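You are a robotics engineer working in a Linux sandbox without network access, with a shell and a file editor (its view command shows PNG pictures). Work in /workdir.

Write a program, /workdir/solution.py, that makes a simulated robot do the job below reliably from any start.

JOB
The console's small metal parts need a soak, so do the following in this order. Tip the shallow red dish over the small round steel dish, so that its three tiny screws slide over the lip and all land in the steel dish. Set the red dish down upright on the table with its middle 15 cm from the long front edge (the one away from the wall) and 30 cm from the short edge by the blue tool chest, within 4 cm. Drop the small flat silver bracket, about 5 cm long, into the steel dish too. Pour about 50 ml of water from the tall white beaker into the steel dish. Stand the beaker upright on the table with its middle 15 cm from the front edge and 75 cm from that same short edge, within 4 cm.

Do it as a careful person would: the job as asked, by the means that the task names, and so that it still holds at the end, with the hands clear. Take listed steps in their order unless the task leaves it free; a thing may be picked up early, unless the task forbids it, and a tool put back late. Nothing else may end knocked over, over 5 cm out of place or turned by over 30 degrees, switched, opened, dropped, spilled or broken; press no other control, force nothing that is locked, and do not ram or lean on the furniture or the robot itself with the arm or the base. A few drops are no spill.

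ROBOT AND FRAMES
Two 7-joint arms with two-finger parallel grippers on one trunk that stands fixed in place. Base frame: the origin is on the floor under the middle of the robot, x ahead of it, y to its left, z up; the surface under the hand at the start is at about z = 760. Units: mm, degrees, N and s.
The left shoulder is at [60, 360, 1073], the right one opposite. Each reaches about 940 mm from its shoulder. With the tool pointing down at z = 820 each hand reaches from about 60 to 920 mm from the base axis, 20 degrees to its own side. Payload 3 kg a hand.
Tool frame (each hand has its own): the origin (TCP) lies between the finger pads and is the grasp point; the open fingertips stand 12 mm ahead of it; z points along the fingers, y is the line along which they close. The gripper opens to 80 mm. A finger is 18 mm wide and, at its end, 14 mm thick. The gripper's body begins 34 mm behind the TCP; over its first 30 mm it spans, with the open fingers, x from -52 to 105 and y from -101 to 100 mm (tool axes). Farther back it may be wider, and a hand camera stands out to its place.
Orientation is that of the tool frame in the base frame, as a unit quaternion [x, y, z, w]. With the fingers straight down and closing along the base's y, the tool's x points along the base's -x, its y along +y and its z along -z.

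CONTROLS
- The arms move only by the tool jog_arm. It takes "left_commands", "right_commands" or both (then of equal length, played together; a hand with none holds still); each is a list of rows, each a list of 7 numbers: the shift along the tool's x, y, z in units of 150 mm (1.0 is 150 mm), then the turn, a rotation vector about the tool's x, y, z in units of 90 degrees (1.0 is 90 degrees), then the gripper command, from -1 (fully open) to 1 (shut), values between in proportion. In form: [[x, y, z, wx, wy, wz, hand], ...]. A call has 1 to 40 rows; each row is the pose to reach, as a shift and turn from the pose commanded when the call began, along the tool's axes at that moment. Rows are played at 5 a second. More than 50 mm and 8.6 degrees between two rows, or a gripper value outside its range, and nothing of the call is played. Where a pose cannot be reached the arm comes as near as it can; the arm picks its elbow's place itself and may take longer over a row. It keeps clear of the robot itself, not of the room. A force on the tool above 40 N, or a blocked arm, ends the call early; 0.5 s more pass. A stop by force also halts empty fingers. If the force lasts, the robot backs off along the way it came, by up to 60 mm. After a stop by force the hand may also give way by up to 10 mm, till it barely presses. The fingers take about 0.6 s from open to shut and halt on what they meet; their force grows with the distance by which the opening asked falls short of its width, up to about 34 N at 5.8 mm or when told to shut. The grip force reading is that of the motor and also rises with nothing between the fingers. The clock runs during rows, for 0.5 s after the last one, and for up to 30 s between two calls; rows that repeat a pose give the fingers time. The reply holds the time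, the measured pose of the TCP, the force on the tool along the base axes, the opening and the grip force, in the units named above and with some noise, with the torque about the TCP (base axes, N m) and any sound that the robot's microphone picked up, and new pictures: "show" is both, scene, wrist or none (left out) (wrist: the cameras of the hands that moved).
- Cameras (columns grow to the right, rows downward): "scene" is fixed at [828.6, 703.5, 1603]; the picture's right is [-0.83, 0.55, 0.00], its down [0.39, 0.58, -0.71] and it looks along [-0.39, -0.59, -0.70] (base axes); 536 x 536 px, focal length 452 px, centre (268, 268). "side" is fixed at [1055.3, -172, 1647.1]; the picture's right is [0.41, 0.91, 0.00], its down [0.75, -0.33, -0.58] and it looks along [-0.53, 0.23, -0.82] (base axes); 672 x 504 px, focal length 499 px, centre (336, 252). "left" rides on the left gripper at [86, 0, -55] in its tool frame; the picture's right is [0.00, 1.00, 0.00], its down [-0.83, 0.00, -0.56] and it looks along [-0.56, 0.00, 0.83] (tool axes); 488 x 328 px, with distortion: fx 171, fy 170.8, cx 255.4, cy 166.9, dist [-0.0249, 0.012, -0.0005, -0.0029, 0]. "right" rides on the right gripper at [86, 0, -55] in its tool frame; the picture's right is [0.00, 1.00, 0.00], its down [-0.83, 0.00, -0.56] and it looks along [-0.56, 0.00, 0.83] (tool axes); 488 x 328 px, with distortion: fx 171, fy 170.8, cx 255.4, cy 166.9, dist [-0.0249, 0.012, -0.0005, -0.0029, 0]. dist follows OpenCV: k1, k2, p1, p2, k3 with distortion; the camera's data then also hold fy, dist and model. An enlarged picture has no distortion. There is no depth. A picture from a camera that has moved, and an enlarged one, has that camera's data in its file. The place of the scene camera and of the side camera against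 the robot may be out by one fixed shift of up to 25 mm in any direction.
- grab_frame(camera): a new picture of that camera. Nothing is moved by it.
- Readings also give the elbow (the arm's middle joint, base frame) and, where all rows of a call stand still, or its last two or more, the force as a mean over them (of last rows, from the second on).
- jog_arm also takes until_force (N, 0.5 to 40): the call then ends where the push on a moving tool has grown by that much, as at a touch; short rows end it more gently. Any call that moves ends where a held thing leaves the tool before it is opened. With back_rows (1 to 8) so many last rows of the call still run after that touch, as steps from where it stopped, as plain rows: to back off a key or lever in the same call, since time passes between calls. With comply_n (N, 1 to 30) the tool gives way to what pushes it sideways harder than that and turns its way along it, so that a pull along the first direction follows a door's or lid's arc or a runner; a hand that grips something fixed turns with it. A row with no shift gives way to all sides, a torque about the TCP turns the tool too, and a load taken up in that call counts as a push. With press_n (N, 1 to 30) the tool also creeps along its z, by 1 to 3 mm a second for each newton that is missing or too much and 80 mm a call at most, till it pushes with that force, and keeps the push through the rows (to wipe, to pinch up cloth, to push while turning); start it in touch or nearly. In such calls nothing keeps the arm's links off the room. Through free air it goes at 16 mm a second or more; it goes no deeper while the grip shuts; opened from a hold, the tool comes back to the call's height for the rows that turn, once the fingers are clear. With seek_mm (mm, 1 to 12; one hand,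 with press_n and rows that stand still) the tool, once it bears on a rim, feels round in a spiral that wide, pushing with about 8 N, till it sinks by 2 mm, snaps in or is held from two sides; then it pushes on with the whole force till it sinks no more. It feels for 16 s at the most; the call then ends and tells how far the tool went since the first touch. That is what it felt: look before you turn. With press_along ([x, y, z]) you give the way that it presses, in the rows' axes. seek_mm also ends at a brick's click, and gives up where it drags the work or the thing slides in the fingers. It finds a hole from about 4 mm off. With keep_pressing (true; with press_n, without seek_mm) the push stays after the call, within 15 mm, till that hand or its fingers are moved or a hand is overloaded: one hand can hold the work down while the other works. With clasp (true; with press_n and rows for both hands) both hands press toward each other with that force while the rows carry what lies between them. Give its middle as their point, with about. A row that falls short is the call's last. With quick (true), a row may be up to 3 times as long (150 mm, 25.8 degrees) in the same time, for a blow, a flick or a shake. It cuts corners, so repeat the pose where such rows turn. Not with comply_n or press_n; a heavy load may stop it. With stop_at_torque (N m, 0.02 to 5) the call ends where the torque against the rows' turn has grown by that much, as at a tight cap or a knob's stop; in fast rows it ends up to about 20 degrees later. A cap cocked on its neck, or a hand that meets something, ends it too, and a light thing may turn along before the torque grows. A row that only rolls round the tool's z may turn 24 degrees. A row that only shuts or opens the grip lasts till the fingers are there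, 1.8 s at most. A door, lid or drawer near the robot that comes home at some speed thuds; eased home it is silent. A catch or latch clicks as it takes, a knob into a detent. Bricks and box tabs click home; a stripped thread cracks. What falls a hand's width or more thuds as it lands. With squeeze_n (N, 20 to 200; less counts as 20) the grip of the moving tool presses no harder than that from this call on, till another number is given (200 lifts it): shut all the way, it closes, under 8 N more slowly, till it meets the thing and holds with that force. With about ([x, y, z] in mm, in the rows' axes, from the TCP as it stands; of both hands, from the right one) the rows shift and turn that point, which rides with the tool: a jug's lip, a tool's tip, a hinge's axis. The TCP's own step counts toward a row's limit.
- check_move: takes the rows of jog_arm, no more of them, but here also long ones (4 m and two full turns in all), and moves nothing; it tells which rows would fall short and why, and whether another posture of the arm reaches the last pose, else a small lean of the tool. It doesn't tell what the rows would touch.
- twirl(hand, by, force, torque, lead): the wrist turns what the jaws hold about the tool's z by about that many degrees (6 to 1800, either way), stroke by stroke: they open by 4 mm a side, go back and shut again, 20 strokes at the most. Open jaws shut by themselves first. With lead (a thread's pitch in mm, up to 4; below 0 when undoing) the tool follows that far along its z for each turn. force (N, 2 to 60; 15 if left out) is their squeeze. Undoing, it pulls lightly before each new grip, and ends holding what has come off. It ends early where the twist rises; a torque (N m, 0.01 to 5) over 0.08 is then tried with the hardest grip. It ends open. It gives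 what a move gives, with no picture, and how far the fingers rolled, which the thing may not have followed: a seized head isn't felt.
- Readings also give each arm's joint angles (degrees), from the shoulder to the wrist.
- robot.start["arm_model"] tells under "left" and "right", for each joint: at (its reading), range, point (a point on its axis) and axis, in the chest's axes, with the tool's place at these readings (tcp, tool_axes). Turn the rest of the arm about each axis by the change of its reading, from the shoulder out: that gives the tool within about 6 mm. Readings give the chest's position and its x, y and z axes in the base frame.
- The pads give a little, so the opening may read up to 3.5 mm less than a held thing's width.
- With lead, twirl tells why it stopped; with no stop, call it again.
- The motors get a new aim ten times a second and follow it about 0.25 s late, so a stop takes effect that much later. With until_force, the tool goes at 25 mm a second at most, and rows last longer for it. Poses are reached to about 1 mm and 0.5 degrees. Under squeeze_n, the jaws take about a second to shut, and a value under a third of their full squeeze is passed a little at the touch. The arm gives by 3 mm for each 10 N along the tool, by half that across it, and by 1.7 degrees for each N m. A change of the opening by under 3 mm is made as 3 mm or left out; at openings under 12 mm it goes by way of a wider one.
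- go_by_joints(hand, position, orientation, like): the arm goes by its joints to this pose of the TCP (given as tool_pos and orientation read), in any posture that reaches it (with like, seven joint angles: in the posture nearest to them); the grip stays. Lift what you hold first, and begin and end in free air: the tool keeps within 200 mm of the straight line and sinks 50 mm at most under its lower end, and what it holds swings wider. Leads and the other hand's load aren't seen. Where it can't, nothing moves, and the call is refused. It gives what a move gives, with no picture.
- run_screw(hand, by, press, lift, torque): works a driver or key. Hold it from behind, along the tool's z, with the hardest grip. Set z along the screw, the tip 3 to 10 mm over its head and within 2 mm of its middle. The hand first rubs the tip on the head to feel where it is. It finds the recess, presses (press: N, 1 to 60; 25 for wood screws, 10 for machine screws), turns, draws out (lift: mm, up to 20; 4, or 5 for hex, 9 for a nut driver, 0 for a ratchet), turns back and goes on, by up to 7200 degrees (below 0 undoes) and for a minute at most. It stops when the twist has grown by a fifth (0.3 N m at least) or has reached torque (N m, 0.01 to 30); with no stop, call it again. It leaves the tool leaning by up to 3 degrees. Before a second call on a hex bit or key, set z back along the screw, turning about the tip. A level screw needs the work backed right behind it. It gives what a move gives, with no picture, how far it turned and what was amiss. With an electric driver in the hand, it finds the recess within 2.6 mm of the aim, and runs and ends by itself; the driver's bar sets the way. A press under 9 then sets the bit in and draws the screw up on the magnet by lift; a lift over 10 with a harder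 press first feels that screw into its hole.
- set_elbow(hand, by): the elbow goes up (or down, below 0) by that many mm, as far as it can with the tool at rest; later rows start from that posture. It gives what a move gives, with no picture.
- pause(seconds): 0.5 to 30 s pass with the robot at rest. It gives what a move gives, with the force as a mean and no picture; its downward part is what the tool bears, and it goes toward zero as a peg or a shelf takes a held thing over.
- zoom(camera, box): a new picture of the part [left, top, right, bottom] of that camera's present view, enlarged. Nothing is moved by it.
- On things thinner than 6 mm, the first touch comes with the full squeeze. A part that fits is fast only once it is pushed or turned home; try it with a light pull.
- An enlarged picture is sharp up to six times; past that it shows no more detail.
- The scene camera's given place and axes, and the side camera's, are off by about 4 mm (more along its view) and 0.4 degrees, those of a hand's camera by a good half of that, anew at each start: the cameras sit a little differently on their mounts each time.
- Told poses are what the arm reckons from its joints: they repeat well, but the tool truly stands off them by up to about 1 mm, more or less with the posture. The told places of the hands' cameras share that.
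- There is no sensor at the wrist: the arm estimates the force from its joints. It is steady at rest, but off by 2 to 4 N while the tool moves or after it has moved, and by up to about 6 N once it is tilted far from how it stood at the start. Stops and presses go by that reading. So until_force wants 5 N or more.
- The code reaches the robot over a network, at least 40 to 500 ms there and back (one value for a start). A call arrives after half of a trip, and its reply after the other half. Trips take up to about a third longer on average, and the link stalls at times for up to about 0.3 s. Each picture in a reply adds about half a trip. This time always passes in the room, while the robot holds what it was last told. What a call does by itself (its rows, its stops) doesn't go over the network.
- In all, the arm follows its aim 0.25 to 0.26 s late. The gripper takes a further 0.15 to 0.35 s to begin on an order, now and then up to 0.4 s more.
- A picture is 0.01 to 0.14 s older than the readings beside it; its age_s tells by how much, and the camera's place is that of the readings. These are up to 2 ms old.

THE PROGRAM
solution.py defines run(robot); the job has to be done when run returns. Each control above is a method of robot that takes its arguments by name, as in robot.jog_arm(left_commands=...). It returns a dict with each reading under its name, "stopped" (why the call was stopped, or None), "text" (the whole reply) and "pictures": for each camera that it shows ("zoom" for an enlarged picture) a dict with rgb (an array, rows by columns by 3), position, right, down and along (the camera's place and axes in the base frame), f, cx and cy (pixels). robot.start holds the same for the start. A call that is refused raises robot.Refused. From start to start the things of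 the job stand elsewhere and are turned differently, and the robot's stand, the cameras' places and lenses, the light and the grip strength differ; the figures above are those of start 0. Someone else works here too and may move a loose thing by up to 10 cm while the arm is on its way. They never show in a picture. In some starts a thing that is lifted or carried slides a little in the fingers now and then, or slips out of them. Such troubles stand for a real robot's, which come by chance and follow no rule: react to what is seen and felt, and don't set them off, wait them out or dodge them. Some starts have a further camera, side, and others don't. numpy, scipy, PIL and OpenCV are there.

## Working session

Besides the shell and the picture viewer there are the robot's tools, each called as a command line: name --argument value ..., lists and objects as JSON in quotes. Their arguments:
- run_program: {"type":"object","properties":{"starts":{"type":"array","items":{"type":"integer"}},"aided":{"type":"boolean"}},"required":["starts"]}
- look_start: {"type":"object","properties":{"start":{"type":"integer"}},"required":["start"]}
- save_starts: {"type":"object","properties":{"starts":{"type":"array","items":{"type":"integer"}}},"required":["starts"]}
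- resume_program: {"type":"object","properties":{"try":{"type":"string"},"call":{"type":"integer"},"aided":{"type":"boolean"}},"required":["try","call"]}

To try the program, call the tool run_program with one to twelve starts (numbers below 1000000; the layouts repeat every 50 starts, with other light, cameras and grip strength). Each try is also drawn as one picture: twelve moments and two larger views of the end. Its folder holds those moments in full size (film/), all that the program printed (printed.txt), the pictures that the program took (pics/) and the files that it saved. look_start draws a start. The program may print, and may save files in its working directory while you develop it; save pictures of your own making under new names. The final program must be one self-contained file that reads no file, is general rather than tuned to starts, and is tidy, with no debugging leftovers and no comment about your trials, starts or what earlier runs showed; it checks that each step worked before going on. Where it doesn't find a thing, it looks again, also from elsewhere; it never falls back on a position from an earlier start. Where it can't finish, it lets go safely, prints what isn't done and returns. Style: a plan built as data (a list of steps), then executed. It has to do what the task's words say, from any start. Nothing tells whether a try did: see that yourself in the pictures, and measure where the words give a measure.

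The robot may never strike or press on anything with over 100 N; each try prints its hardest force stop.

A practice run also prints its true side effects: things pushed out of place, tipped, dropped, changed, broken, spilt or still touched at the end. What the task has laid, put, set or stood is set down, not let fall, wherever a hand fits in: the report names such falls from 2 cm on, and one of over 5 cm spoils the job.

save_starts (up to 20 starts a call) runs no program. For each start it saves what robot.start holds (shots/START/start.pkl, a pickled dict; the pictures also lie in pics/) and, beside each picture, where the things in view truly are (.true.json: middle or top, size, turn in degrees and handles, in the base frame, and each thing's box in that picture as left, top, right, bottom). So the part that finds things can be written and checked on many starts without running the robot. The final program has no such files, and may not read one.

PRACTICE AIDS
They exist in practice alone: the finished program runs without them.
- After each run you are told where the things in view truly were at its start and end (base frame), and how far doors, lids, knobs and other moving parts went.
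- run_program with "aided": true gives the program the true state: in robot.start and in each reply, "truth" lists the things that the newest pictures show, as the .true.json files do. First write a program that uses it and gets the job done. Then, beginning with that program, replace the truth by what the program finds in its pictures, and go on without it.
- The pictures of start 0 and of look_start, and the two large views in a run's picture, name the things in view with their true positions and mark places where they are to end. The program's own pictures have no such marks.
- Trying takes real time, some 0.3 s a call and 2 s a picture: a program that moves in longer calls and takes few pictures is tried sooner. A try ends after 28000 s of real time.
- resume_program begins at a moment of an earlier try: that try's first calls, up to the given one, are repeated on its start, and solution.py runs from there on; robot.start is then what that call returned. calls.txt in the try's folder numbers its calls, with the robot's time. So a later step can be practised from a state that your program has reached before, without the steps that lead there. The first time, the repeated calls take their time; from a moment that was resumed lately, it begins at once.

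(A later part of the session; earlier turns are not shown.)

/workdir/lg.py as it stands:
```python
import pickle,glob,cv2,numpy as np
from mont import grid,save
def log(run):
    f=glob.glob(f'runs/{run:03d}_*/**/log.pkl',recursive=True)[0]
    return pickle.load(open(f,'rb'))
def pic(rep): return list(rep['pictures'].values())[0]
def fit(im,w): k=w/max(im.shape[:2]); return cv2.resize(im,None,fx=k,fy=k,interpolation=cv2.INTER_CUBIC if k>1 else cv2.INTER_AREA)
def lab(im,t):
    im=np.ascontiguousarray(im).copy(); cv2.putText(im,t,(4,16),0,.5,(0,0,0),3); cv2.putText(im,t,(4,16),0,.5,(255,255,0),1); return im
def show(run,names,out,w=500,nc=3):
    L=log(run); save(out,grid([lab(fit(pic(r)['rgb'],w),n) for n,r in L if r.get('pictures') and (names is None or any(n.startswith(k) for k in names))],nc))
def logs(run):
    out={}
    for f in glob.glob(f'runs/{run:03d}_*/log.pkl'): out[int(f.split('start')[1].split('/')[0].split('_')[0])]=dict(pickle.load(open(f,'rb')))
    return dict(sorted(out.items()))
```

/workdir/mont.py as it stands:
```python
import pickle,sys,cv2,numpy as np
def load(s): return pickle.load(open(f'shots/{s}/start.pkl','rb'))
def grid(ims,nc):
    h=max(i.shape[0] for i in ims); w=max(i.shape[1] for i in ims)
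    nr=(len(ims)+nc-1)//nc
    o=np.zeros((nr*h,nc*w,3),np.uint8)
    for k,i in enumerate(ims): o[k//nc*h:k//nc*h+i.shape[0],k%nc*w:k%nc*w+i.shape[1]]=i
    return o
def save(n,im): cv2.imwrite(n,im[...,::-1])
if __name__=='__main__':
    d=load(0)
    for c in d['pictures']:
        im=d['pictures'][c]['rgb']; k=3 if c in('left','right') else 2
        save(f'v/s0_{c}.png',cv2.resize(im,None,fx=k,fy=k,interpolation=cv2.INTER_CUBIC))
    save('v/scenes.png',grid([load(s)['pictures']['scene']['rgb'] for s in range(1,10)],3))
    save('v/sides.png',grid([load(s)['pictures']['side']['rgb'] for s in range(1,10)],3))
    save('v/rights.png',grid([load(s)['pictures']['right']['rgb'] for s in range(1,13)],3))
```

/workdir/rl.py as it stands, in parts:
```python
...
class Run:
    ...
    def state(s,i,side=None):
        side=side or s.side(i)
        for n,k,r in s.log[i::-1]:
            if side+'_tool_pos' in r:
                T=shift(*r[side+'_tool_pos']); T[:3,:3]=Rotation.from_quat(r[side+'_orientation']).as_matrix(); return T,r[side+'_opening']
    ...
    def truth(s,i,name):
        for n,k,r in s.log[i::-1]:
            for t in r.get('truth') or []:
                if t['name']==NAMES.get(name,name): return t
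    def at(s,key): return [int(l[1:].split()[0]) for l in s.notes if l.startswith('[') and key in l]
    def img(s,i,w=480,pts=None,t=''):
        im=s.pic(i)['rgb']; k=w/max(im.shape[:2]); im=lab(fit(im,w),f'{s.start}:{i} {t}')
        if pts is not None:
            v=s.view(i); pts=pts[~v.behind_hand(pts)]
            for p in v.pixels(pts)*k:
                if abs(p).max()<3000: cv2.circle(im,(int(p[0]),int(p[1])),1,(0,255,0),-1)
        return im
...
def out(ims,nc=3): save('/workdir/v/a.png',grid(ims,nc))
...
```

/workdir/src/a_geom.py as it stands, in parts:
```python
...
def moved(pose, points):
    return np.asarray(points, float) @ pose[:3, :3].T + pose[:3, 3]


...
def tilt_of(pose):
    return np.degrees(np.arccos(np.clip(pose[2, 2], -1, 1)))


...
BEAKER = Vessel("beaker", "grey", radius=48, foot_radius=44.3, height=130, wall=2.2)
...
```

run_program --starts '[0,1,2,8,13,29,36,37]' --aided true

```text
start 0: the program ran to its end; ended at 224 s after 179 calls; force stops 0; side effects: none; picture: runs/013_start0/film.png
truly, at the start (base frame, mm): screw dish middle [790.0, -140.0, 770.0], turned -90.0 degrees; steel rinse dish middle [513.0, 9.0, 778.0], turned -165.0 degrees; work table middle [830.0, 300.0, 383.0], turned -90.0 degrees; drive bracket middle [640.0, 10.0, 765.0], turned -82.0 degrees; water beaker middle [449.0, 449.0, 825.0], turned -136.0 degrees; alcohol bottle cap middle [624.0, 222.0, 924.0], turned -89.0 degrees; soldering station power key middle [740.0, -222.0, 846.0], slid to -0.0 (shut 0.0, open 2.0); flux bottle nozzle cap middle [630.0, 284.0, 857.0], turned -90.0 degrees; soldering iron lead middle [630.0, -256.0, 769.0]; temperature dial middle [782.0, -274.0, 853.0], turned to -120.0 degrees (shut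 -120.0, open 120.0); isopropyl alcohol bottle middle [624.0, 222.0, 844.0], turned -89.0 degrees; practice board middle [705.0, -95.0, 770.0], turned -90.0 degrees; soldering station middle [770.0, -250.0, 802.0], turned -90.0 degrees; flux bottle middle [630.0, 284.0, 803.0], turned -90.0 degrees; soldering iron middle [757.0, -365.0, 800.0], turned 0.0 degrees; console front cover middle [680.0, 201.0, 785.0], turned -90.0 degrees
truly, at the end (base frame, mm): screw dish middle [471.0, -267.0, 770.0], turned -119.0 degrees; steel rinse dish middle [515.0, 7.0, 778.0], turned -165.0 degrees; case screw middle [523.0, -21.0, 766.0], turned 119.0 degrees; case screw middle [506.0, 29.0, 766.0], turned 83.0 degrees; case screw middle [518.0, -22.0, 766.0], turned 120.0 degrees; work table middle [830.0, 300.0, 383.0], turned -90.0 degrees; drive bracket middle [516.0, 5.0, 769.0], turned -179.0 degrees; water beaker middle [487.0, 186.0, 825.0], turned -129.0 degrees; alcohol bottle cap middle [624.0, 222.0, 924.0], turned -89.0 degrees; flux bottle nozzle cap middle [630.0, 284.0, 857.0], turned -90.0 degrees; flux bottle middle [630.0, 284.0, 803.0], turned -90.0 degrees; isopropyl alcohol bottle middle [624.0, 222.0, 844.0], turned -89.0 degrees; brass wool middle [720.0, -460.0, 782.0], slid to -0.0 (shut 0.0, open 12.0)
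truly, parts that move: soldering station power key slides from 0 (shut) to 2 (open) mm: -0 at the start, -0 to -0 on the way, -0 at the end; temperature dial turns from -120 (shut) to 120 (open) degrees: -120 at the start, -120 to -120 on the way, -120 at the end; cooling fan rotor turns from 0 (shut) to 360 (open) degrees: -0 at the start, -0 to -0 on the way, -0 at the end; near box latch turns from 0 (shut) to 90 (open) degrees: -0 at the start, -0 to -0 on the way, -0 at the end; resistor box lid turns from 0 (shut) to 105 (open) degrees: -0 at the start, -0 to -0 on the way, -0 at the end; brass wool slides from 0 (shut) to 12 (open) mm: -0 at the start, -0 to -0 on the way, -0 at the end; fume extractor key slides from 0 (shut) to 2 (open) mm: -0 at the start, -0 to -0 on the way, -0 at the end

start 1: the program ran to its end; ended at 268 s after 199 calls; force stops 0; side effects: water jug is still touched; picture: runs/013_start1/film.png
truly, at the start (base frame, mm): screw dish middle [740.0, -140.0, 770.0], turned -90.0 degrees; steel rinse dish middle [416.0, -113.0, 778.0], turned -66.0 degrees; work table middle [780.0, 300.0, 383.0], turned -90.0 degrees; drive bracket middle [537.0, 66.0, 765.0], turned -129.0 degrees; water beaker middle [371.0, 91.0, 825.0], turned 7.0 degrees; alcohol bottle cap middle [574.0, 222.0, 924.0], turned -89.0 degrees; isopropyl alcohol bottle middle [574.0, 222.0, 844.0], turned -89.0 degrees; flux bottle nozzle cap middle [580.0, 284.0, 857.0], turned -90.0 degrees; cooling fan rotor middle [725.0, 163.0, 813.0], turned to -0.0 degrees (shut 0.0, open 360.0); console front cover middle [630.0, 201.0, 785.0], turned -90.0 degrees; flux bottle middle [580.0, 284.0, 803.0], turned -90.0 degrees; soldering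 station power key middle [690.0, -222.0, 846.0], slid to -0.0 (shut 0.0, open 2.0); yellow jumper wire middle [768.0, 327.0, 835.0]; temperature dial middle [732.0, -274.0, 853.0], turned to -120.0 degrees (shut -120.0, open 120.0); red jumper wire middle [772.0, 316.0, 829.0]; green jumper wire middle [766.0, 313.0, 822.0]
truly, at the end (base frame, mm): screw dish middle [421.0, -271.0, 770.0], turned -81.0 degrees; steel rinse dish middle [446.0, -115.0, 778.0], turned -68.0 degrees; work table middle [780.0, 300.0, 383.0], turned -90.0 degrees; drive bracket middle [431.0, -111.0, 769.0], turned 171.0 degrees; water beaker middle [422.0, 181.0, 826.0], turned 7.0 degrees; isopropyl alcohol bottle middle [574.0, 222.0, 844.0], turned -89.0 degrees; alcohol bottle cap middle [574.0, 222.0, 924.0], turned -89.0 degrees; flux bottle nozzle cap middle [580.0, 284.0, 857.0], turned -90.0 degrees; flux bottle middle [580.0, 284.0, 803.0], turned -90.0 degrees; console front cover middle [630.0, 201.0, 785.0], turned -90.0 degrees; resistor bundle middle [657.0, 393.0, 765.0], turned -88.0 degrees; cooling fan rotor middle [725.0, 163.0, 813.0], turned to -0.0 degrees (shut 0.0, open 360.0); resistor bundle middle [688.0, 376.0, 765.0], turned -92.0 degrees; resistor box lid middle [719.0, 385.0, 791.0], turned to -0.0 degrees (shut 0.0, open 105.0); resistor kit box middle [719.0, 386.0, 772.0], turned -90.0 degrees; opened games console middle [774.0, 196.0, 794.0], turned -90.0 degrees
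truly, parts that move: cooling fan rotor turns from 0 (shut) to 360 (open) degrees: -0 at the start, -0 to -0 on the way, -0 at the end; soldering station power key slides from 0 (shut) to 2 (open) mm: -0 at the start, -0 to -0 on the way, -0 at the end; temperature dial turns from -120 (shut) to 120 (open) degrees: -120 at the start, -120 to -120 on the way, -120 at the end; brass wool slides from 0 (shut) to 12 (open) mm: -0 at the start, -0 to -0 on the way, -0 at the end; resistor box lid turns from 0 (shut) to 105 (open) degrees: -0 at the start, -0 to -0 on the way, -0 at the end; fume extractor key slides from 0 (shut) to 2 (open) mm: -0 at the start, -0 to -0 on the way, -0 at the end
drop the bracket into the steel dish: the fingers missed the bracket
stand the beaker on the table: the beaker met something above the table
stand the beaker on the table: the beaker met something above the table
stand the beaker on the table: the beaker met something above the table
stand the beaker on the table: the beaker met something above the table

start 2: the program ran to its end; ended at 234 s after 195 calls; force stops 0; side effects: none; picture: runs/013_start2/film.png
truly, at the start (base frame, mm): screw dish middle [740.0, -140.0, 770.0], turned -90.0 degrees; steel rinse dish middle [439.0, -37.0, 778.0], turned -45.0 degrees; work table middle [780.0, 300.0, 383.0], turned -90.0 degrees; drive bracket middle [631.0, -8.0, 765.0], turned -34.0 degrees; water beaker middle [369.0, 123.0, 825.0], turned -83.0 degrees; alcohol bottle cap middle [574.0, 222.0, 924.0], turned -89.0 degrees; flux bottle nozzle cap middle [580.0, 284.0, 857.0], turned -90.0 degrees; isopropyl alcohol bottle middle [574.0, 222.0, 844.0], turned -89.0 degrees; flux bottle middle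 [580.0, 284.0, 803.0], turned -90.0 degrees; console front cover middle [630.0, 201.0, 785.0], turned -90.0 degrees; cooling fan rotor middle [725.0, 163.0, 813.0], turned to -0.0 degrees (shut 0.0, open 360.0); soldering station power key middle [690.0, -222.0, 846.0], slid to -0.0 (shut 0.0, open 2.0); temperature dial middle [732.0, -274.0, 853.0], turned to -120.0 degrees (shut -120.0, open 120.0); soldering iron lead middle [580.0, -256.0, 769.0]; yellow jumper wire middle [768.0, 327.0, 835.0]; red jumper wire middle [772.0, 316.0, 829.0]
truly, at the end (base frame, mm): screw dish middle [419.0, -272.0, 770.0], turned -125.0 degrees; steel rinse dish middle [439.0, -37.0, 778.0], turned -45.0 degrees; case screw middle [463.0, -50.0, 766.0], turned 73.0 degrees; case screw middle [412.0, -19.0, 766.0], turned 97.0 degrees; case screw middle [463.0, -60.0, 766.0], turned 124.0 degrees; work table middle [780.0, 300.0, 383.0], turned -90.0 degrees; drive bracket middle [438.0, -38.0, 769.0], turned -18.0 degrees; water beaker middle [421.0, 181.0, 825.0], turned -81.0 degrees; alcohol bottle cap middle [574.0, 222.0, 924.0], turned -89.0 degrees; flux bottle nozzle cap middle [580.0, 284.0, 857.0], turned -90.0 degrees; flux bottle middle [580.0, 284.0, 803.0], turned -90.0 degrees; brass wool middle [670.0, -460.0, 782.0], slid to -0.0 (shut 0.0, open 12.0); isopropyl alcohol bottle middle [574.0, 222.0, 844.0], turned -89.0 degrees; brass wool tip cleaner middle [670.0, -460.0, 774.0], turned -90.0 degrees; soldering iron middle [707.0, -365.0, 800.0], turned 0.0 degrees
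truly, parts that move: cooling fan rotor turns from 0 (shut) to 360 (open) degrees: -0 at the start, -0 to -0 on the way, -0 at the end; soldering station power key slides from 0 (shut) to 2 (open) mm: -0 at the start, -0 to -0 on the way, -0 at the end; temperature dial turns from -120 (shut) to 120 (open) degrees: -120 at the start, -120 to -120 on the way, -120 at the end; brass wool slides from 0 (shut) to 12 (open) mm: -0 at the start, -0 to -0 on the way, -0 at the end; resistor box lid turns from 0 (shut) to 105 (open) degrees: -0 at the start, -0 to -0 on the way, -0 at the end; fume extractor key slides from 0 (shut) to 2 (open) mm: -0 at the start, -0 to -0 on the way, -0 at the end
drop the bracket into the steel dish: the fingers missed the bracket

start 8: the program ran to its end; ended at 215 s after 139 calls; force stops 0; side effects: none; picture: runs/013_start8/film.png
truly, at the start (base frame, mm): screw dish middle [740.0, -90.0, 770.0], turned -90.0 degrees; steel rinse dish middle [448.0, -33.0, 778.0], turned -112.0 degrees; work table middle [780.0, 350.0, 383.0], turned -90.0 degrees; drive bracket middle [638.0, 92.0, 765.0], turned 9.0 degrees; water beaker middle [456.0, 430.0, 825.0], turned -92.0 degrees; alcohol bottle cap middle [574.0, 272.0, 924.0], turned -89.0 degrees; soldering station power key middle [690.0, -172.0, 846.0], slid to -0.0 (shut 0.0, open 2.0); temperature dial middle [732.0, -224.0, 853.0], turned to -120.0 degrees (shut -120.0, open 120.0); flux bottle nozzle cap middle [580.0, 334.0, 857.0], turned -90.0 degrees; isopropyl alcohol bottle middle [574.0, 272.0, 844.0], turned -89.0 degrees; soldering station middle [720.0, -200.0, 802.0], turned -90.0 degrees; flux bottle middle [580.0, 334.0, 803.0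], turned -90.0 degrees; soldering iron lead middle [580.0, -206.0, 769.0]; console front cover middle [630.0, 251.0, 785.0], turned -90.0 degrees; practice board middle [655.0, -45.0, 770.0], turned -90.0 degrees; soldering iron middle [707.0, -315.0, 800.0], turned 0.0 degrees
truly, at the end (base frame, mm): screw dish middle [420.0, -215.0, 770.0], turned -92.0 degrees; steel rinse dish middle [448.0, -33.0, 778.0], turned -112.0 degrees; work table middle [780.0, 350.0, 383.0], turned -90.0 degrees; drive bracket middle [638.0, 92.0, 765.0], turned 9.0 degrees; water beaker middle [456.0, 430.0, 825.0], turned -92.0 degrees; practice board middle [655.0, -45.0, 770.0], turned -90.0 degrees; cooling fan rotor middle [725.0, 213.0, 813.0], turned to -0.0 degrees (shut 0.0, open 360.0); console front cover middle [630.0, 251.0, 785.0], turned -90.0 degrees; opened games console middle [774.0, 246.0, 794.0], turned -90.0 degrees; keycap puller middle [841.0, 57.0, 780.0], turned -81.0 degrees; isopropyl alcohol bottle middle [574.0, 272.0, 844.0], turned -89.0 degrees; dusting brush middle [868.0, 41.0, 769.0], turned -81.0 degrees; alcohol bottle cap middle [574.0, 272.0, 924.0], turned -89.0 degrees; flux bottle middle [580.0, 334.0, 803.0], turned -90.0 degrees; flux bottle nozzle cap middle [580.0, 334.0, 857.0], turned -90.0 degrees; soldering station power key middle [690.0, -172.0, 846.0], slid to -0.0 (shut 0.0, open 2.0)
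truly, parts that move: soldering station power key slides from 0 (shut) to 2 (open) mm: -0 at the start, -0 to -0 on the way, -0 at the end; temperature dial turns from -120 (shut) to 120 (open) degrees: -120 at the start, -120 to -120 on the way, -120 at the end; cooling fan rotor turns from 0 (shut) to 360 (open) degrees: -0 at the start, -0 to -0 on the way, -0 at the end; brass wool slides from 0 (shut) to 12 (open) mm: -0 at the start, -0 to -0 on the way, -0 at the end; near box latch turns from 0 (shut) to 90 (open) degrees: -0 at the start, -0 to -0 on the way, -0 at the end; resistor box lid turns from 0 (shut) to 105 (open) degrees: -0 at the start, -0 to -0 on the way, -0 at the end; fume extractor key slides from 0 (shut) to 2 (open) mm: -0 at the start, -0 to -0 on the way, -0 at the end
drop the bracket into the steel dish: the bracket has moved
drop the bracket into the steel dish: the bracket has moved
drop the bracket into the steel dish: the bracket has moved
drop the bracket into the steel dish: the bracket has moved

start 13: the program ran to its end; ended at 258 s after 197 calls; force stops 0; side effects: spilled 33 ml or g; something was spilt; picture: runs/013_start13/film.png
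truly, at the start (base frame, mm): screw dish middle [840.0, -240.0, 770.0], turned -90.0 degrees; steel rinse dish middle [502.0, -210.0, 778.0], turned 20.0 degrees; work table middle [880.0, 200.0, 383.0], turned -90.0 degrees; drive bracket middle [730.0, -78.0, 765.0], turned 94.0 degrees; water beaker middle [416.0, 429.0, 825.0], turned -128.0 degrees; alcohol bottle cap middle [674.0, 122.0, 924.0], turned -88.0 degrees; flux bottle nozzle cap middle [680.0, 184.0, 857.0], turned -90.0 degrees; isopropyl alcohol bottle middle [674.0, 122.0, 844.0], turned -88.0 degrees; flux bottle middle [680.0, 184.0, 803.0], turned -90.0 degrees; yellow jumper wire middle [868.0, 227.0, 835.0]; console front cover middle [730.0, 101.0, 785.0], turned -90.0 degrees; red jumper wire middle [871.0, 217.0, 829.0]; black jumper wire middle [874.0, 224.0, 830.0]; green jumper wire middle [866.0, 213.0, 822.0]; brown jumper wire middle [878.0, 227.0, 828.0]; blue jumper wire middle [879.0, 220.0, 825.0]
truly, at the end (base frame, mm): screw dish middle [516.0, -374.0, 770.0], turned -77.0 degrees; steel rinse dish middle [502.0, -210.0, 778.0], turned 20.0 degrees; case screw middle [529.0, -214.0, 766.0], turned 150.0 degrees; case screw middle [474.0, -208.0, 766.0], turned 17.0 degrees; case screw middle [503.0, -243.0, 766.0], turned -169.0 degrees; work table middle [880.0, 200.0, 383.0], turned -90.0 degrees; drive bracket middle [496.0, -214.0, 769.0], turned 99.0 degrees; water beaker middle [518.0, 77.0, 825.0], turned -131.0 degrees
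truly, parts that move: cooling fan rotor turns from 0 (shut) to 360 (open) degrees: -0 at the start, -0 to -0 on the way, -0 at the end; resistor box lid turns from 0 (shut) to 105 (open) degrees: -0 at the start, -0 to -0 on the way, -0 at the end; near box latch turns from 0 (shut) to 90 (open) degrees: -0 at the start, -0 to -0 on the way, -0 at the end; far box latch turns from 0 (shut) to 90 (open) degrees: -0 at the start, -0 to -0 on the way, -0 at the end; soldering station power key slides from 0 (shut) to 2 (open) mm: -0 at the start, -0 to -0 on the way, -0 at the end; temperature dial turns from -120 (shut) to 120 (open) degrees: -120 at the start, -120 to -120 on the way, -120 at the end; brass wool slides from 0 (shut) to 12 (open) mm: -0 at the start, -0 to -0 on the way, -0 at the end; fume extractor key slides from 0 (shut) to 2 (open) mm: -0 at the start, -0 to -0 on the way, -0 at the end
drop the bracket into the steel dish: the bracket has moved

start 29: the program ran to its end; ended at 113 s after 81 calls; force stops 4, the hardest at 64 N; side effects: solder key was changed; solder key was pressed out of turn; solder station is still touched; picture: runs/013_start29/film.png
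truly, at the start (base frame, mm): screw dish middle [840.0, -140.0, 770.0], turned -90.0 degrees; steel rinse dish middle [482.0, -29.0, 778.0], turned 87.0 degrees; work table middle [880.0, 300.0, 383.0], turned -90.0 degrees; drive bracket middle [685.0, 32.0, 765.0], turned 81.0 degrees; water beaker middle [418.0, 317.0, 825.0], turned -52.0 degrees; alcohol bottle cap middle [674.0, 222.0, 924.0], turned -89.0 degrees; flux bottle nozzle cap middle [680.0, 284.0, 857.0], turned -90.0 degrees; isopropyl alcohol bottle middle [674.0, 222.0, 844.0], turned -89.0 degrees; soldering station power key middle [790.0, -222.0, 846.0], slid to -0.0 (shut 0.0, open 2.0); soldering iron lead middle [680.0, -256.0, 769.0]; flux bottle middle [680.0, 284.0, 803.0], turned -90.0 degrees; temperature dial middle [832.0, -274.0, 853.0], turned to -120.0 degrees (shut -120.0, open 120.0); console front cover middle [730.0, 201.0, 785.0], turned -90.0 degrees
truly, at the end (base frame, mm): screw dish middle [840.0, -140.0, 770.0], turned -90.0 degrees; steel rinse dish middle [482.0, -29.0, 778.0], turned 87.0 degrees; case screw middle [856.0, -140.0, 766.0], turned -91.0 degrees; case screw middle [829.0, -152.0, 766.0], turned -91.0 degrees; case screw middle [829.0, -128.0, 766.0], turned -91.0 degrees; work table middle [880.0, 300.0, 383.0], turned -90.0 degrees; drive bracket middle [685.0, 32.0, 765.0], turned 81.0 degrees; water beaker middle [418.0, 317.0, 825.0], turned -52.0 degrees; soldering station power key middle [793.0, -217.0, 846.0], slid to -0.0 (shut 0.0, open 2.0); soldering station middle [822.0, -246.0, 802.0], turned -92.0 degrees; temperature dial middle [833.0, -271.0, 853.0], turned to -120.0 degrees (shut -120.0, open 120.0); practice board middle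 [755.0, -95.0, 770.0], turned -90.0 degrees; soldering iron lead middle [680.0, -255.0, 769.0]; soldering iron middle [807.0, -365.0, 800.0], turned 0.0 degrees; soldering iron stand middle [800.0, -365.0, 783.0], turned -90.0 degrees; opening pick middle [1000.0, -131.0, 760.0], turned -90.0 degrees
truly, parts that move: soldering station power key slides from 0 (shut) to 2 (open) mm: -0 at the start, -0 to 1.5 on the way, -0 at the end; temperature dial turns from -120 (shut) to 120 (open) degrees: -120 at the start, -120 to -120 on the way, -120 at the end; cooling fan rotor turns from 0 (shut) to 360 (open) degrees: -0 at the start, -0 to -0 on the way, -0 at the end; resistor box lid turns from 0 (shut) to 105 (open) degrees: -0 at the start, -0 to -0 on the way, -0 at the end; brass wool slides from 0 (shut) to 12 (open) mm: -0 at the start, -0 to -0 on the way, -0 at the end; fume extractor key slides from 0 (shut) to 2 (open) mm: -0 at the start, -0 to -0 on the way, -0 at the end
tip the screws into the steel dish: stopped in row 3 (right hand): the force on the tool passed its limit at 57 N (the readings are from after the stop); the commanded pose is now the measured one
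tip the screws into the steel dish: stopped in row 3 (right hand): the force on the tool passed its limit at 56 N (the readings are from after the stop); the commanded pose is now the measured one
tip the screws into the steel dish: stopped in row 4 (right hand): the force on the tool passed its limit at 58 N (the readings are from after the stop); the commanded pose is now the measured one
tip the screws into the steel dish: stopped in row 3 (right hand): the force on the tool passed its limit at 64 N (the readings are from after the stop); the commanded pose is now the measured one

start 36: the program ran to its end; ended at 237 s after 180 calls; force stops 0; side effects: none; picture: runs/013_start36/film.png
truly, at the start (base frame, mm): screw dish middle [790.0, -140.0, 770.0], turned -90.0 degrees; steel rinse dish middle [556.0, -66.0, 778.0], turned 53.0 degrees; work table middle [830.0, 300.0, 383.0], turned -90.0 degrees; drive bracket middle [674.0, 5.0, 765.0], turned -165.0 degrees; water beaker middle [554.0, 81.0, 825.0], turned 42.0 degrees; alcohol bottle cap middle [624.0, 222.0, 924.0], turned -89.0 degrees; flux bottle nozzle cap middle [630.0, 284.0, 857.0], turned -90.0 degrees; isopropyl alcohol bottle middle [624.0, 222.0, 844.0], turned -89.0 degrees; flux bottle middle [630.0, 284.0, 803.0], turned -90.0 degrees; console front cover middle [680.0, 201.0, 785.0], turned -90.0 degrees; cooling fan rotor middle [775.0, 163.0, 813.0], turned to -0.0 degrees (shut 0.0, open 360.0); yellow jumper wire middle [818.0, 327.0, 835.0]; red jumper wire middle [822.0, 316.0, 829.0]; green jumper wire middle [816.0, 313.0, 822.0]; black jumper wire middle [824.0, 323.0, 830.0]; brown jumper wire middle [828.0, 327.0, 828.0]
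truly, at the end (base frame, mm): screw dish middle [471.0, -269.0, 770.0], turned -75.0 degrees; steel rinse dish middle [556.0, -66.0, 778.0], turned 53.0 degrees; case screw middle [550.0, -72.0, 766.0], turned -51.0 degrees; case screw middle [564.0, -53.0, 766.0], turned 69.0 degrees; case screw middle [546.0, -64.0, 766.0], turned -6.0 degrees; work table middle [830.0, 300.0, 383.0], turned -90.0 degrees; drive bracket middle [561.0, -77.0, 772.0], turned -142.0 degrees; water beaker middle [467.0, 178.0, 825.0], turned 51.0 degrees; alcohol bottle cap middle [624.0, 222.0, 924.0], turned -89.0 degrees; flux bottle nozzle cap middle [630.0, 284.0, 857.0], turned -90.0 degrees; flux bottle middle [630.0, 284.0, 803.0], turned -90.0 degrees; isopropyl alcohol bottle middle [624.0, 222.0, 844.0], turned -89.0 degrees; brass wool middle [720.0, -460.0, 782.0], slid to -0.0 (shut 0.0, open 12.0)
truly, parts that move: cooling fan rotor turns from 0 (shut) to 360 (open) degrees: -0 at the start, -0 to -0 on the way, -0 at the end; resistor box lid turns from 0 (shut) to 105 (open) degrees: -0 at the start, -0 to -0 on the way, -0 at the end; soldering station power key slides from 0 (shut) to 2 (open) mm: -0 at the start, -0 to -0 on the way, -0 at the end; temperature dial turns from -120 (shut) to 120 (open) degrees: -120 at the start, -120 to -120 on the way, -120 at the end; brass wool slides from 0 (shut) to 12 (open) mm: -0 at the start, -0 to -0 on the way, -0 at the end; fume extractor key slides from 0 (shut) to 2 (open) mm: -0 at the start, -0 to -0 on the way, -0 at the end

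start 37: the program ran to its end; ended at 217 s after 240 calls; force stops 1, the hardest at 40 N; side effects: none; picture: runs/013_start37/film.png
truly, at the start (base frame, mm): screw dish middle [690.0, -90.0, 770.0], turned -90.0 degrees; steel rinse dish middle [440.0, 44.0, 778.0], turned 112.0 degrees; work table middle [730.0, 350.0, 383.0], turned -90.0 degrees; drive bracket middle [542.0, 48.0, 765.0], turned 156.0 degrees; water beaker middle [269.0, 350.0, 825.0], turned -109.0 degrees; alcohol bottle cap middle [524.0, 272.0, 924.0], turned -89.0 degrees; soldering station power key middle [640.0, -172.0, 846.0], slid to -0.0 (shut 0.0, open 2.0); temperature dial middle [682.0, -224.0, 853.0], turned to -120.0 degrees (shut -120.0, open 120.0); flux bottle nozzle cap middle [530.0, 334.0, 857.0], turned -90.0 degrees; isopropyl alcohol bottle middle [524.0, 272.0, 844.0], turned -89.0 degrees; soldering station middle [670.0, -200.0, 802.0], turned -90.0 degrees; flux bottle middle [530.0, 334.0, 803.0], turned -90.0 degrees; console front cover middle [580.0, 251.0, 785.0], turned -90.0 degrees; soldering iron middle [657.0, -315.0, 800.0], turned 0.0 degrees; soldering iron lead middle [530.0, -206.0, 769.0]; cooling fan rotor middle [675.0, 213.0, 813.0], turned to -0.0 degrees (shut 0.0, open 360.0)
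truly, at the end (base frame, mm): screw dish middle [366.0, -204.0, 770.0], turned -119.0 degrees; steel rinse dish middle [440.0, 44.0, 778.0], turned 112.0 degrees; case screw middle [415.0, 37.0, 766.0], turned 154.0 degrees; case screw middle [453.0, 39.0, 766.0], turned 10.0 degrees; case screw middle [410.0, 33.0, 766.0], turned 19.0 degrees; work table middle [730.0, 350.0, 383.0], turned -90.0 degrees; drive bracket middle [440.0, 45.0, 769.0], turned 83.0 degrees; water beaker middle [269.0, 350.0, 825.0], turned -109.0 degrees; alcohol bottle cap middle [524.0, 272.0, 924.0], turned -89.0 degrees; flux bottle nozzle cap middle [530.0, 334.0, 857.0], turned -90.0 degrees; flux bottle middle [530.0, 334.0, 803.0], turned -90.0 degrees; isopropyl alcohol bottle middle [524.0, 272.0, 844.0], turned -89.0 degrees; brass wool middle [620.0, -410.0, 782.0], slid to -0.0 (shut 0.0, open 12.0); resistor bundle middle [607.0, 443.0, 765.0], turned -88.0 degrees; brass wool tip cleaner middle [620.0, -410.0, 774.0], turned -90.0 degrees; resistor box lid middle [669.0, 435.0, 791.0], turned to -0.0 degrees (shut 0.0, open 105.0)
truly, parts that move: soldering station power key slides from 0 (shut) to 2 (open) mm: -0 at the start, -0 to -0 on the way, -0 at the end; temperature dial turns from -120 (shut) to 120 (open) degrees: -120 at the start, -120 to -120 on the way, -120 at the end; cooling fan rotor turns from 0 (shut) to 360 (open) degrees: -0 at the start, -0 to -0 on the way, -0 at the end; brass wool slides from 0 (shut) to 12 (open) mm: -0 at the start, -0 to -0 on the way, -0 at the end; resistor box lid turns from 0 (shut) to 105 (open) degrees: -0 at the start, -0 to -0 on the way, -0 at the end; fume extractor key slides from 0 (shut) to 2 (open) mm: -0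 at the start, -0 to -0 on the way, -0 at the end
tip the screws into the steel dish: the red dish is no longer seen at its place
drop the bracket into the steel dish: the fingers missed the bracket
pour 50 ml into the steel dish: the left hand finds no clear way within its reach
pour 50 ml into the steel dish: the left hand finds no clear way within its reach
pour 50 ml into the steel dish: the left hand finds no clear way within its reach
pour 50 ml into the steel dish: the left hand finds no clear way within its reach
```

```bash
cd /workdir; for d in runs/013*; do echo $d; grep -E "SETBACK|POURED|level|rank|grasp |heading|SOUND|REFUSED|Error" $d/notes.txt | cut -c1-130; done
```

```text
runs/013_start0
[53 80s] grasp right 4.22 18 [ 30.  -18.1  -0. ]
[66 94s] heading -90
[88 130s] grasp right 1.70 32 [90.  0. -0.]
[118 165s] level 69.88 335.57
[122 167s] level 69.66 336.90
[124 170s] grasp left 0.02 30 [-0.  -1.6 -0. ]
[141 187s] heading -45
[168 212s] level 69.55 337.56
[172 214s] level 69.55 337.56
[172 214s] POURED -1.33
runs/013_start1
[53 86s] grasp right 4.18 18 [ 30.  -18.1  12. ]
[66 103s] heading -90
[88 138s] grasp right 3.05 32 [45.  6. -0.]
[96 150s] SETBACK the fingers missed the bracket
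[104 161s] grasp right 2.91 32 [50.  0. -0.]
[134 200s] level 67.46 350.17
[138 203s] level 68.01 346.85
[140 207s] grasp left 0.02 30 [-0.  -1.6 -0. ]
[157 223s] heading 0
[175 245s] SETBACK the beaker met something above the table
[183 252s] SETBACK the beaker met something above the table
[191 260s] SETBACK the beaker met something above the table
[199 268s] SETBACK the beaker met something above the table
runs/013_start13
[53 84s] grasp right 5.69 18 [ 30.  -18.1  -0. ]
[66 100s] heading -105
[88 137s] grasp right 2.89 32 [-90.   0.  20.]
[94 142s] SETBACK the bracket has moved
[102 156s] grasp right 2.75 62 [ 18.  -0. -20.]
[132 189s] level 65.81 360.15
[136 192s] level 66.03 358.82
[138 195s] grasp left 0.02 30 [-0.  -1.6 -0. ]
[155 214s] heading 30
[182 243s] level 71.42 326.31
[186 246s] level 71.42 326.31
[186 246s] POURED 33.18
runs/013_start2
[53 79s] grasp right 5.33 18 [ 30.  -18.1  12. ]
[66 93s] heading -90
[88 125s] grasp right 4.61 32 [-30.   6.  -0.]
[96 135s] SETBACK the fingers missed the bracket
[104 144s] grasp right 4.29 32 [-36.   6.  -0.]
[134 178s] level 73.41 314.42
[138 180s] level 73.63 313.10
[140 184s] grasp left 0.02 30 [-0.  -1.6 -0. ]
[157 196s] heading -15
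[184 222s] level 78.14 286.15
[188 224s] level 78.14 286.15
[188 224s] POURED 27.61
runs/013_start29
[53 82s] SOUND heard: click
[53 82s] grasp right 10.22 18 [-30.   18.1  -0. ]
[57 86s] SETBACK stopped in row 3 (right hand): the force on the tool passed its limit at 57 N (the readings are from after the st
[61 92s] grasp right 10.22 18 [-30.   18.1  -0. ]
[65 95s] SETBACK stopped in row 3 (right hand): the force on the tool passed its limit at 56 N (the readings are from after the st
[69 101s] grasp right 10.22 18 [-30.   18.1  -0. ]
[73 104s] SETBACK stopped in row 4 (right hand): the force on the tool passed its limit at 58 N (the readings are from after the s
[77 109s] grasp right 10.22 18 [-30.   18.1  -0. ]
[81 113s] SETBACK stopped in row 3 (right hand): the force on the tool passed its limit at 64 N (the readings are from after the s
runs/013_start36
[53 83s] grasp right 7.64 18 [-15.  -18.1 -20. ]
[66 98s] heading -90
[88 133s] grasp right 4.38 62 [-75.   0.  -0.]
[118 170s] level 74.40 308.49
[122 172s] level 74.51 307.83
[124 176s] grasp left 0.02 30 [-0.   1.6 -0. ]
[141 193s] heading -120
[169 223s] level 78.80 282.22
[173 226s] level 78.69 282.87
[173 226s] POURED 25.61
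runs/013_start37
[61 80s]   rank 3 10.04 9.05
[62 85s] grasp right 10.04 18 [  0.  -18.1  -0. ]
[68 89s] SETBACK the red dish is no longer seen at its place
[77 101s] grasp right 9.18 18 [ 30.  -18.1  25. ]
[90 115s] heading -105
[112 151s] grasp right 4.71 32 [-30.   6.  -0.]
[120 161s] SETBACK the fingers missed the bracket
[128 174s] grasp right 3.88 62 [70.  0. -0.]
[177 206s] SETBACK the left hand finds no clear way within its reach
[198 206s] SETBACK the left hand finds no clear way within its reach
[219 206s] SETBACK the left hand finds no clear way within its reach
[240 206s] SETBACK the left hand finds no clear way within its reach
runs/013_start8
[55 87s]   rank 1 7.98 7.60
[56 93s] grasp right 7.98 18 [ 30.  -18.1  -0. ]
[69 110s] heading -90
[91 151s] grasp right 5.12 62 [-90.   0.  20.]
[97 158s] SETBACK the bracket has moved
[105 171s] grasp right 6.87 62 [-82.   0.  20.]
[111 177s] SETBACK the bracket has moved
[119 189s] grasp right 6.87 62 [-82.   0.  20.]
[125 196s] SETBACK the bracket has moved
[133 208s] grasp right 6.87 62 [-82.   0.  20.]
[139 214s] SETBACK the bracket has moved
```

```bash
cd /workdir && for s in 0 1 13; do echo START $s; sed -n '/grasp left/,$p' runs/013_start$s/notes.txt | head -19 | cut -c1-140; done; echo; sed -n '/== tip/,/shut/p' runs/013_start37/notes.txt | cut -c1-150; grep -h -E "survey|table " runs/013_start37/notes.txt;  sed -n '/== drop/,$p' runs/013_start8/notes.txt | head -5; grep -h -B1 -A0 "missed" runs/013*/notes.txt | grep shut
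```

```text
START 0
[124 170s] grasp left 0.02 30 [-0.  -1.6 -0. ]
[127 172s] sight left beaker 0.66 0.97 1.01 [451.9 452. ] err [2.9 3.  0. ] tilt 0/0
[130 174s] sight left beaker 0.39 0.81 1.02 [452.3 451.8] err [3.3 2.8 0. ] tilt 0/0
[132 179s] shut 3.60 [452.  498.  866.2] [-2.2, 2.4, 1.7] [-18.5, 1.6, -1.0, 153.0, 3.9, 26.1, -22.7]
[134 179s] parallax [-2.7  4.3 -0.4] 0.61
[137 181s] seat 0.60 0.49 0.22 err [-0.7 -1.6  1.1] tilt 0/1 3.60
[139 181s] sight right steel dish 0.49 0.86 1.00 [512.9   9.4] err [-0.1  0.4 -0.5] tilt 0/0
[141 187s] heading -45
[143 187s] seat 0.73 0.22 -0.31 err [-2.2 -0.8  1.1] tilt 0/1 3.60
[145 190s] sight left steel dish 0.02
[147 190s] sight right steel dish 0.45 0.82 1.00 [512.9   9.7] err [-0.1  0.7 -0.5] tilt 0/0
[149 190s] seat 0.57 0.78 -1.60 err [-2.7 -0.7  3.9] tilt 49/47 3.60
[150 196s] poured 57.37 60.70 [503.2  84.4 868.5] [19.3, 43.6, 19.2, 87.9, -16.0, 100.8, -0.5]
[152 196s] seat 0.32 1.19 -1.19 err [-4.7  1.3  5.5] tilt 49/41 3.10
[153 199s] == stand the beaker on the table
[157 202s] seat 0.45 0.87 -6.31 err [-6.9 -2.6  0.3] tilt 0/8 3.10
[158 204s] STOP stopped in row 5 (left hand): the force on the tool changed by as much as was asked; the commanded pose now li
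[158 204s] down 4.90 [-1.5, 0.2, -2.9]
[164 210s] sight left beaker 0.85 1.00 1.01 [489.1 190. ] err [2.1 4.  0. ] tilt 0/0
START 1
[140 207s] grasp left 0.02 30 [-0.  -1.6 -0. ]
[143 209s] sight left beaker 0.62 0.99 0.98 [371.5  92.3] err [0.5 1.3 0. ] tilt 0/0
[146 211s] sight left beaker 0.37 0.82 0.97 [370.8  93. ] err [-0.2  2.   0. ] tilt 0/0
[148 216s] shut 4.60 [372.  138.3 866. ] [-0.3, 1.7, 1.5] [2.2, -3.7, 34.4, 160.2, 9.1, 21.8, 28.1]
[150 216s] parallax [-3.6  0.4  3.3] 0.65
[153 218s] seat 0.38 1.85 -8.08 err [ 1.2 -0.2 11.4] tilt 0/1 4.60
[155 218s] sight right steel dish 0.51 0.93 1.00 [ 418.4 -114.5] err [ 2.4 -1.5 -0.5] tilt 0/0
[157 223s] heading 0
[159 223s] seat 0.43 0.98 -5.29 err [ 0.9 -0.6  9.9] tilt 0/1 4.60
[161 227s] sight left steel dish 0.01
[163 227s] sight right steel dish 0.45 0.90 1.00 [ 418.5 -114.4] err [ 2.5 -1.4 -0.5] tilt 0/0
[165 227s] seat 0.35 0.79 -1.68 err [ 7.9 -2.   6.8] tilt 48/48 4.60
[166 234s] poured 56.54 59.88 [358.9 -68.6 869.2] [3.5, 42.4, 44.9, 107.9, 7.7, 73.6, 45.5]
[168 234s] seat 0.32 3.74 -5.03 err [ 7.7 -1.6  6.7] tilt 49/48 4.60
[169 237s] == stand the beaker on the table
[173 242s] seat 0.36 1.25 -9.19 err [-0.1 -0.7 10.2] tilt 0/1 4.60
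[174 244s] STOP stopped in row 4 (left hand): the force on the tool changed by as much as was asked; the commanded pose now li
[175 245s] STOP stopped in row 3 (left hand): the force on the tool changed by as much as was asked; the commanded pose now li
[175 245s] SETBACK the beaker met something above the table
START 13
[138 195s] grasp left 0.02 30 [-0.  -1.6 -0. ]
[141 197s] sight left beaker 0.65 0.90 0.98 [413.  429.5] err [-3.   0.5  0. ] tilt 0/0
[144 199s] sight left beaker 0.43 0.78 0.97 [412.  430.2] err [-4.   1.2  0. ] tilt 0/0
[146 204s] shut 3.50 [413.1 475.5 866. ] [1.2, 0.5, 2.0] [-22.8, -4.3, 4.9, 161.1, 6.0, 23.8, -23.5]
[148 204s] parallax [ 1.1  1.3 -0.2] 0.48
[151 206s] seat 0.37 1.92 0.27 err [-1.3 -1.5 -0.1] tilt 0/1 3.50
[153 206s] sight right steel dish 0.70 1.00 1.00 [ 504.7 -213.3] err [ 2.7 -3.3 -0.5] tilt 0/0
[155 214s] heading 30
[157 214s] seat 0.37 -0.16 -0.92 err [ 0.8 -2.2  0.7] tilt 0/1 3.50
[159 219s] sight left steel dish 0.01
[161 219s] sight right steel dish 0.17 0.41 1.05 [575.9 -53.1] err [ 73.9 156.9  -0.5] tilt 0/0
[163 219s] seat 0.69 3.70 1.11 err [-0.2 -3.   1.5] tilt 48/48 3.50
[164 226s] poured 55.80 59.15 [501.3 -43.3 904.5] [-15.9, 50.9, 56.1, 101.4, 3.9, 66.3, 64.1]
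[166 226s] seat 0.57 1.55 -1.87 err [ 0.5 -2.2  2.7] tilt 48/48 3.50
[167 229s] == stand the beaker on the table
[171 232s] seat 0.41 2.47 2.16 err [-1.7 -2.   0.2] tilt 0/1 3.50
[172 235s] STOP stopped in row 5 (left hand): the force on the tool changed by as much as was asked; the commanded pose now li
[172 235s] down 0.40 [0.6, 2.2, -1.6]
[178 241s] sight left beaker 0.78 1.00 0.99 [515.4  76.8] err [-2.6 -0.2  0. ] tilt 0/0

[48 45s] == tip the screws into the steel dish
[61 80s]   rank 3 10.04 9.05
[62 85s] grasp right 10.04 18 [  0.  -18.1  -0. ]
[65 87s] sight right red dish 0.75 0.83 1.05 [692.3 -89.7] err [ 2.3  0.3 -0.5] tilt 0/0
[68 89s] sight right red dish 0.39 0.58 1.08 [694.7 -91.6] err [ 4.7 -1.6 -0.5] tilt 0/0
[68 89s] SETBACK the red dish is no longer seen at its place
[74 96s] sight right red dish 0.82 0.93 1.03 [691.8 -91.7] err [ 1.8 -1.7 -0.5] tilt 0/0
[77 101s] grasp right 9.18 18 [ 30.  -18.1  25. ]
[80 102s] sight right red dish 0.55 0.96 1.04 [692.  -87.7] err [ 2.   2.3 -0.5] tilt 0/0
[83 104s] sight right red dish 0.39 0.82 1.06 [693.3 -88.6] err [ 3.3  1.4 -0.5] tilt 0/0
[85 108s] shut 4.10 [672.1 -52.6 782.7] [-2.5, 0.1, 0.8] [26.4, 66.1, 8.8, 54.9, -23.5, 87.0, 13.1]
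[18 14s] table [ 220.  -502.6] 0.00 err [10.  17.4]
[48 45s] survey steel dish 0.78 0.37 [440.   42.5] err [ 0.  -1.5 -0.5] tilt 0/0
[48 45s] survey beaker 0.48 0.18 [267.5 350. ] err [-1.5  0.   0. ] tilt 0/0
[48 45s] survey red dish 0.76 0.28 [690.  -92.5] err [ 0.  -2.5 -0.5] tilt 0/0
[48 45s] survey bracket 0.62 0.41 [545.   47.5] err [ 3.  -0.5  0. ] -6 deg tilt 0/0
[89 145s] == drop the bracket into the steel dish
[91 151s] grasp right 5.12 62 [-90.   0.  20.]
[94 153s] sight right bracket 0.54 0.53 1 [640.   89.5] err [ 2.  -2.5  0. ] -5 deg tilt 0/0
[97 158s] sight right bracket 0.34 0.30 1 [647.  -7.] err [  9. -99.   0.] -5 deg tilt 0/0
[97 158s] SETBACK the bracket has moved
[96 150s] shut 0.00 [542.2  69.  776.1] [-0.6, -2.0, 3.6] [26.9, 43.4, 14.6, 102.6, -6.9, 36.6, -8.5]
[96 135s] shut 0.00 [633.3 -10.3 776.3] [0.7, 0.6, 3.1] [26.9, 43.9, 4.4, 101.6, -0.5, 29.2, 62.4]
[120 161s] shut 0.00 [547.6  46.3 777.1] [-1.9, -1.2, 5.3] [30.4, 39.7, 8.9, 110.4, -6.2, 25.3, 66.5]
```

```bash
cd /workdir && python -c "
from rl import *
ims=[]
for s in (0,1,13):
    r=Run(13,s); ii=r.at('parallax')+r.at('seat')
    ims+=[r.img(i,330) for i in ii[:1]+ii[2:5]]+[r.img(r.at('sight right steel')[-1],330)]
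    for i in ii[:6]:
        T,op=r.state(i); t=r.truth(i,BEAKER); print(s,i,moved(inv(T),t['centre']),t['tilt'],round(180-tilt_of(T),1),op)
out(ims,5)
"
```

```text
0 134 [ -0.6 -42.9  43. ] 0 1.8 3.6
0 137 [ -0.7 -43.1  43.3] 1 1.4 3.6
0 143 [ -1.  -42.6  43.4] 1 1.7 3.6
0 149 [ -3.9 -42.3  43.7] 47 48.9 3.6
0 152 [ -6.9 -42.3  42.5] 41 49.4 3.1
0 157 [ -6.9 -42.1  42.5] 8 1.6 3.1
1 150 [  0.7 -43.9  42.6] 0 1.9 4.6
1 153 [  1.2 -44.2  53.7] 1 1.4 4.6
1 159 [  0.9 -44.   52.2] 1 1.3 4.6
1 165 [  0.2 -42.4  52.6] 48 48.2 4.6
1 168 [  0.  -42.8  52.5] 48 48.8 4.6
1 173 [ -0.1 -43.7  52.4] 1 1.6 4.6
13 148 [ -1.5 -43.   42.8] 0 2.1 3.5
13 151 [ -1.3 -43.2  42.1] 1 1.6 3.5
13 157 [ -0.4 -42.5  43. ] 1 1.7 3.5
13 163 [ -2.2 -42.3  42. ] 48 47.7 3.5
13 166 [ -2.4 -42.6  43.6] 48 48.1 3.5
13 171 [ -1.7 -42.7  42.4] 1 1.6 3.5
```

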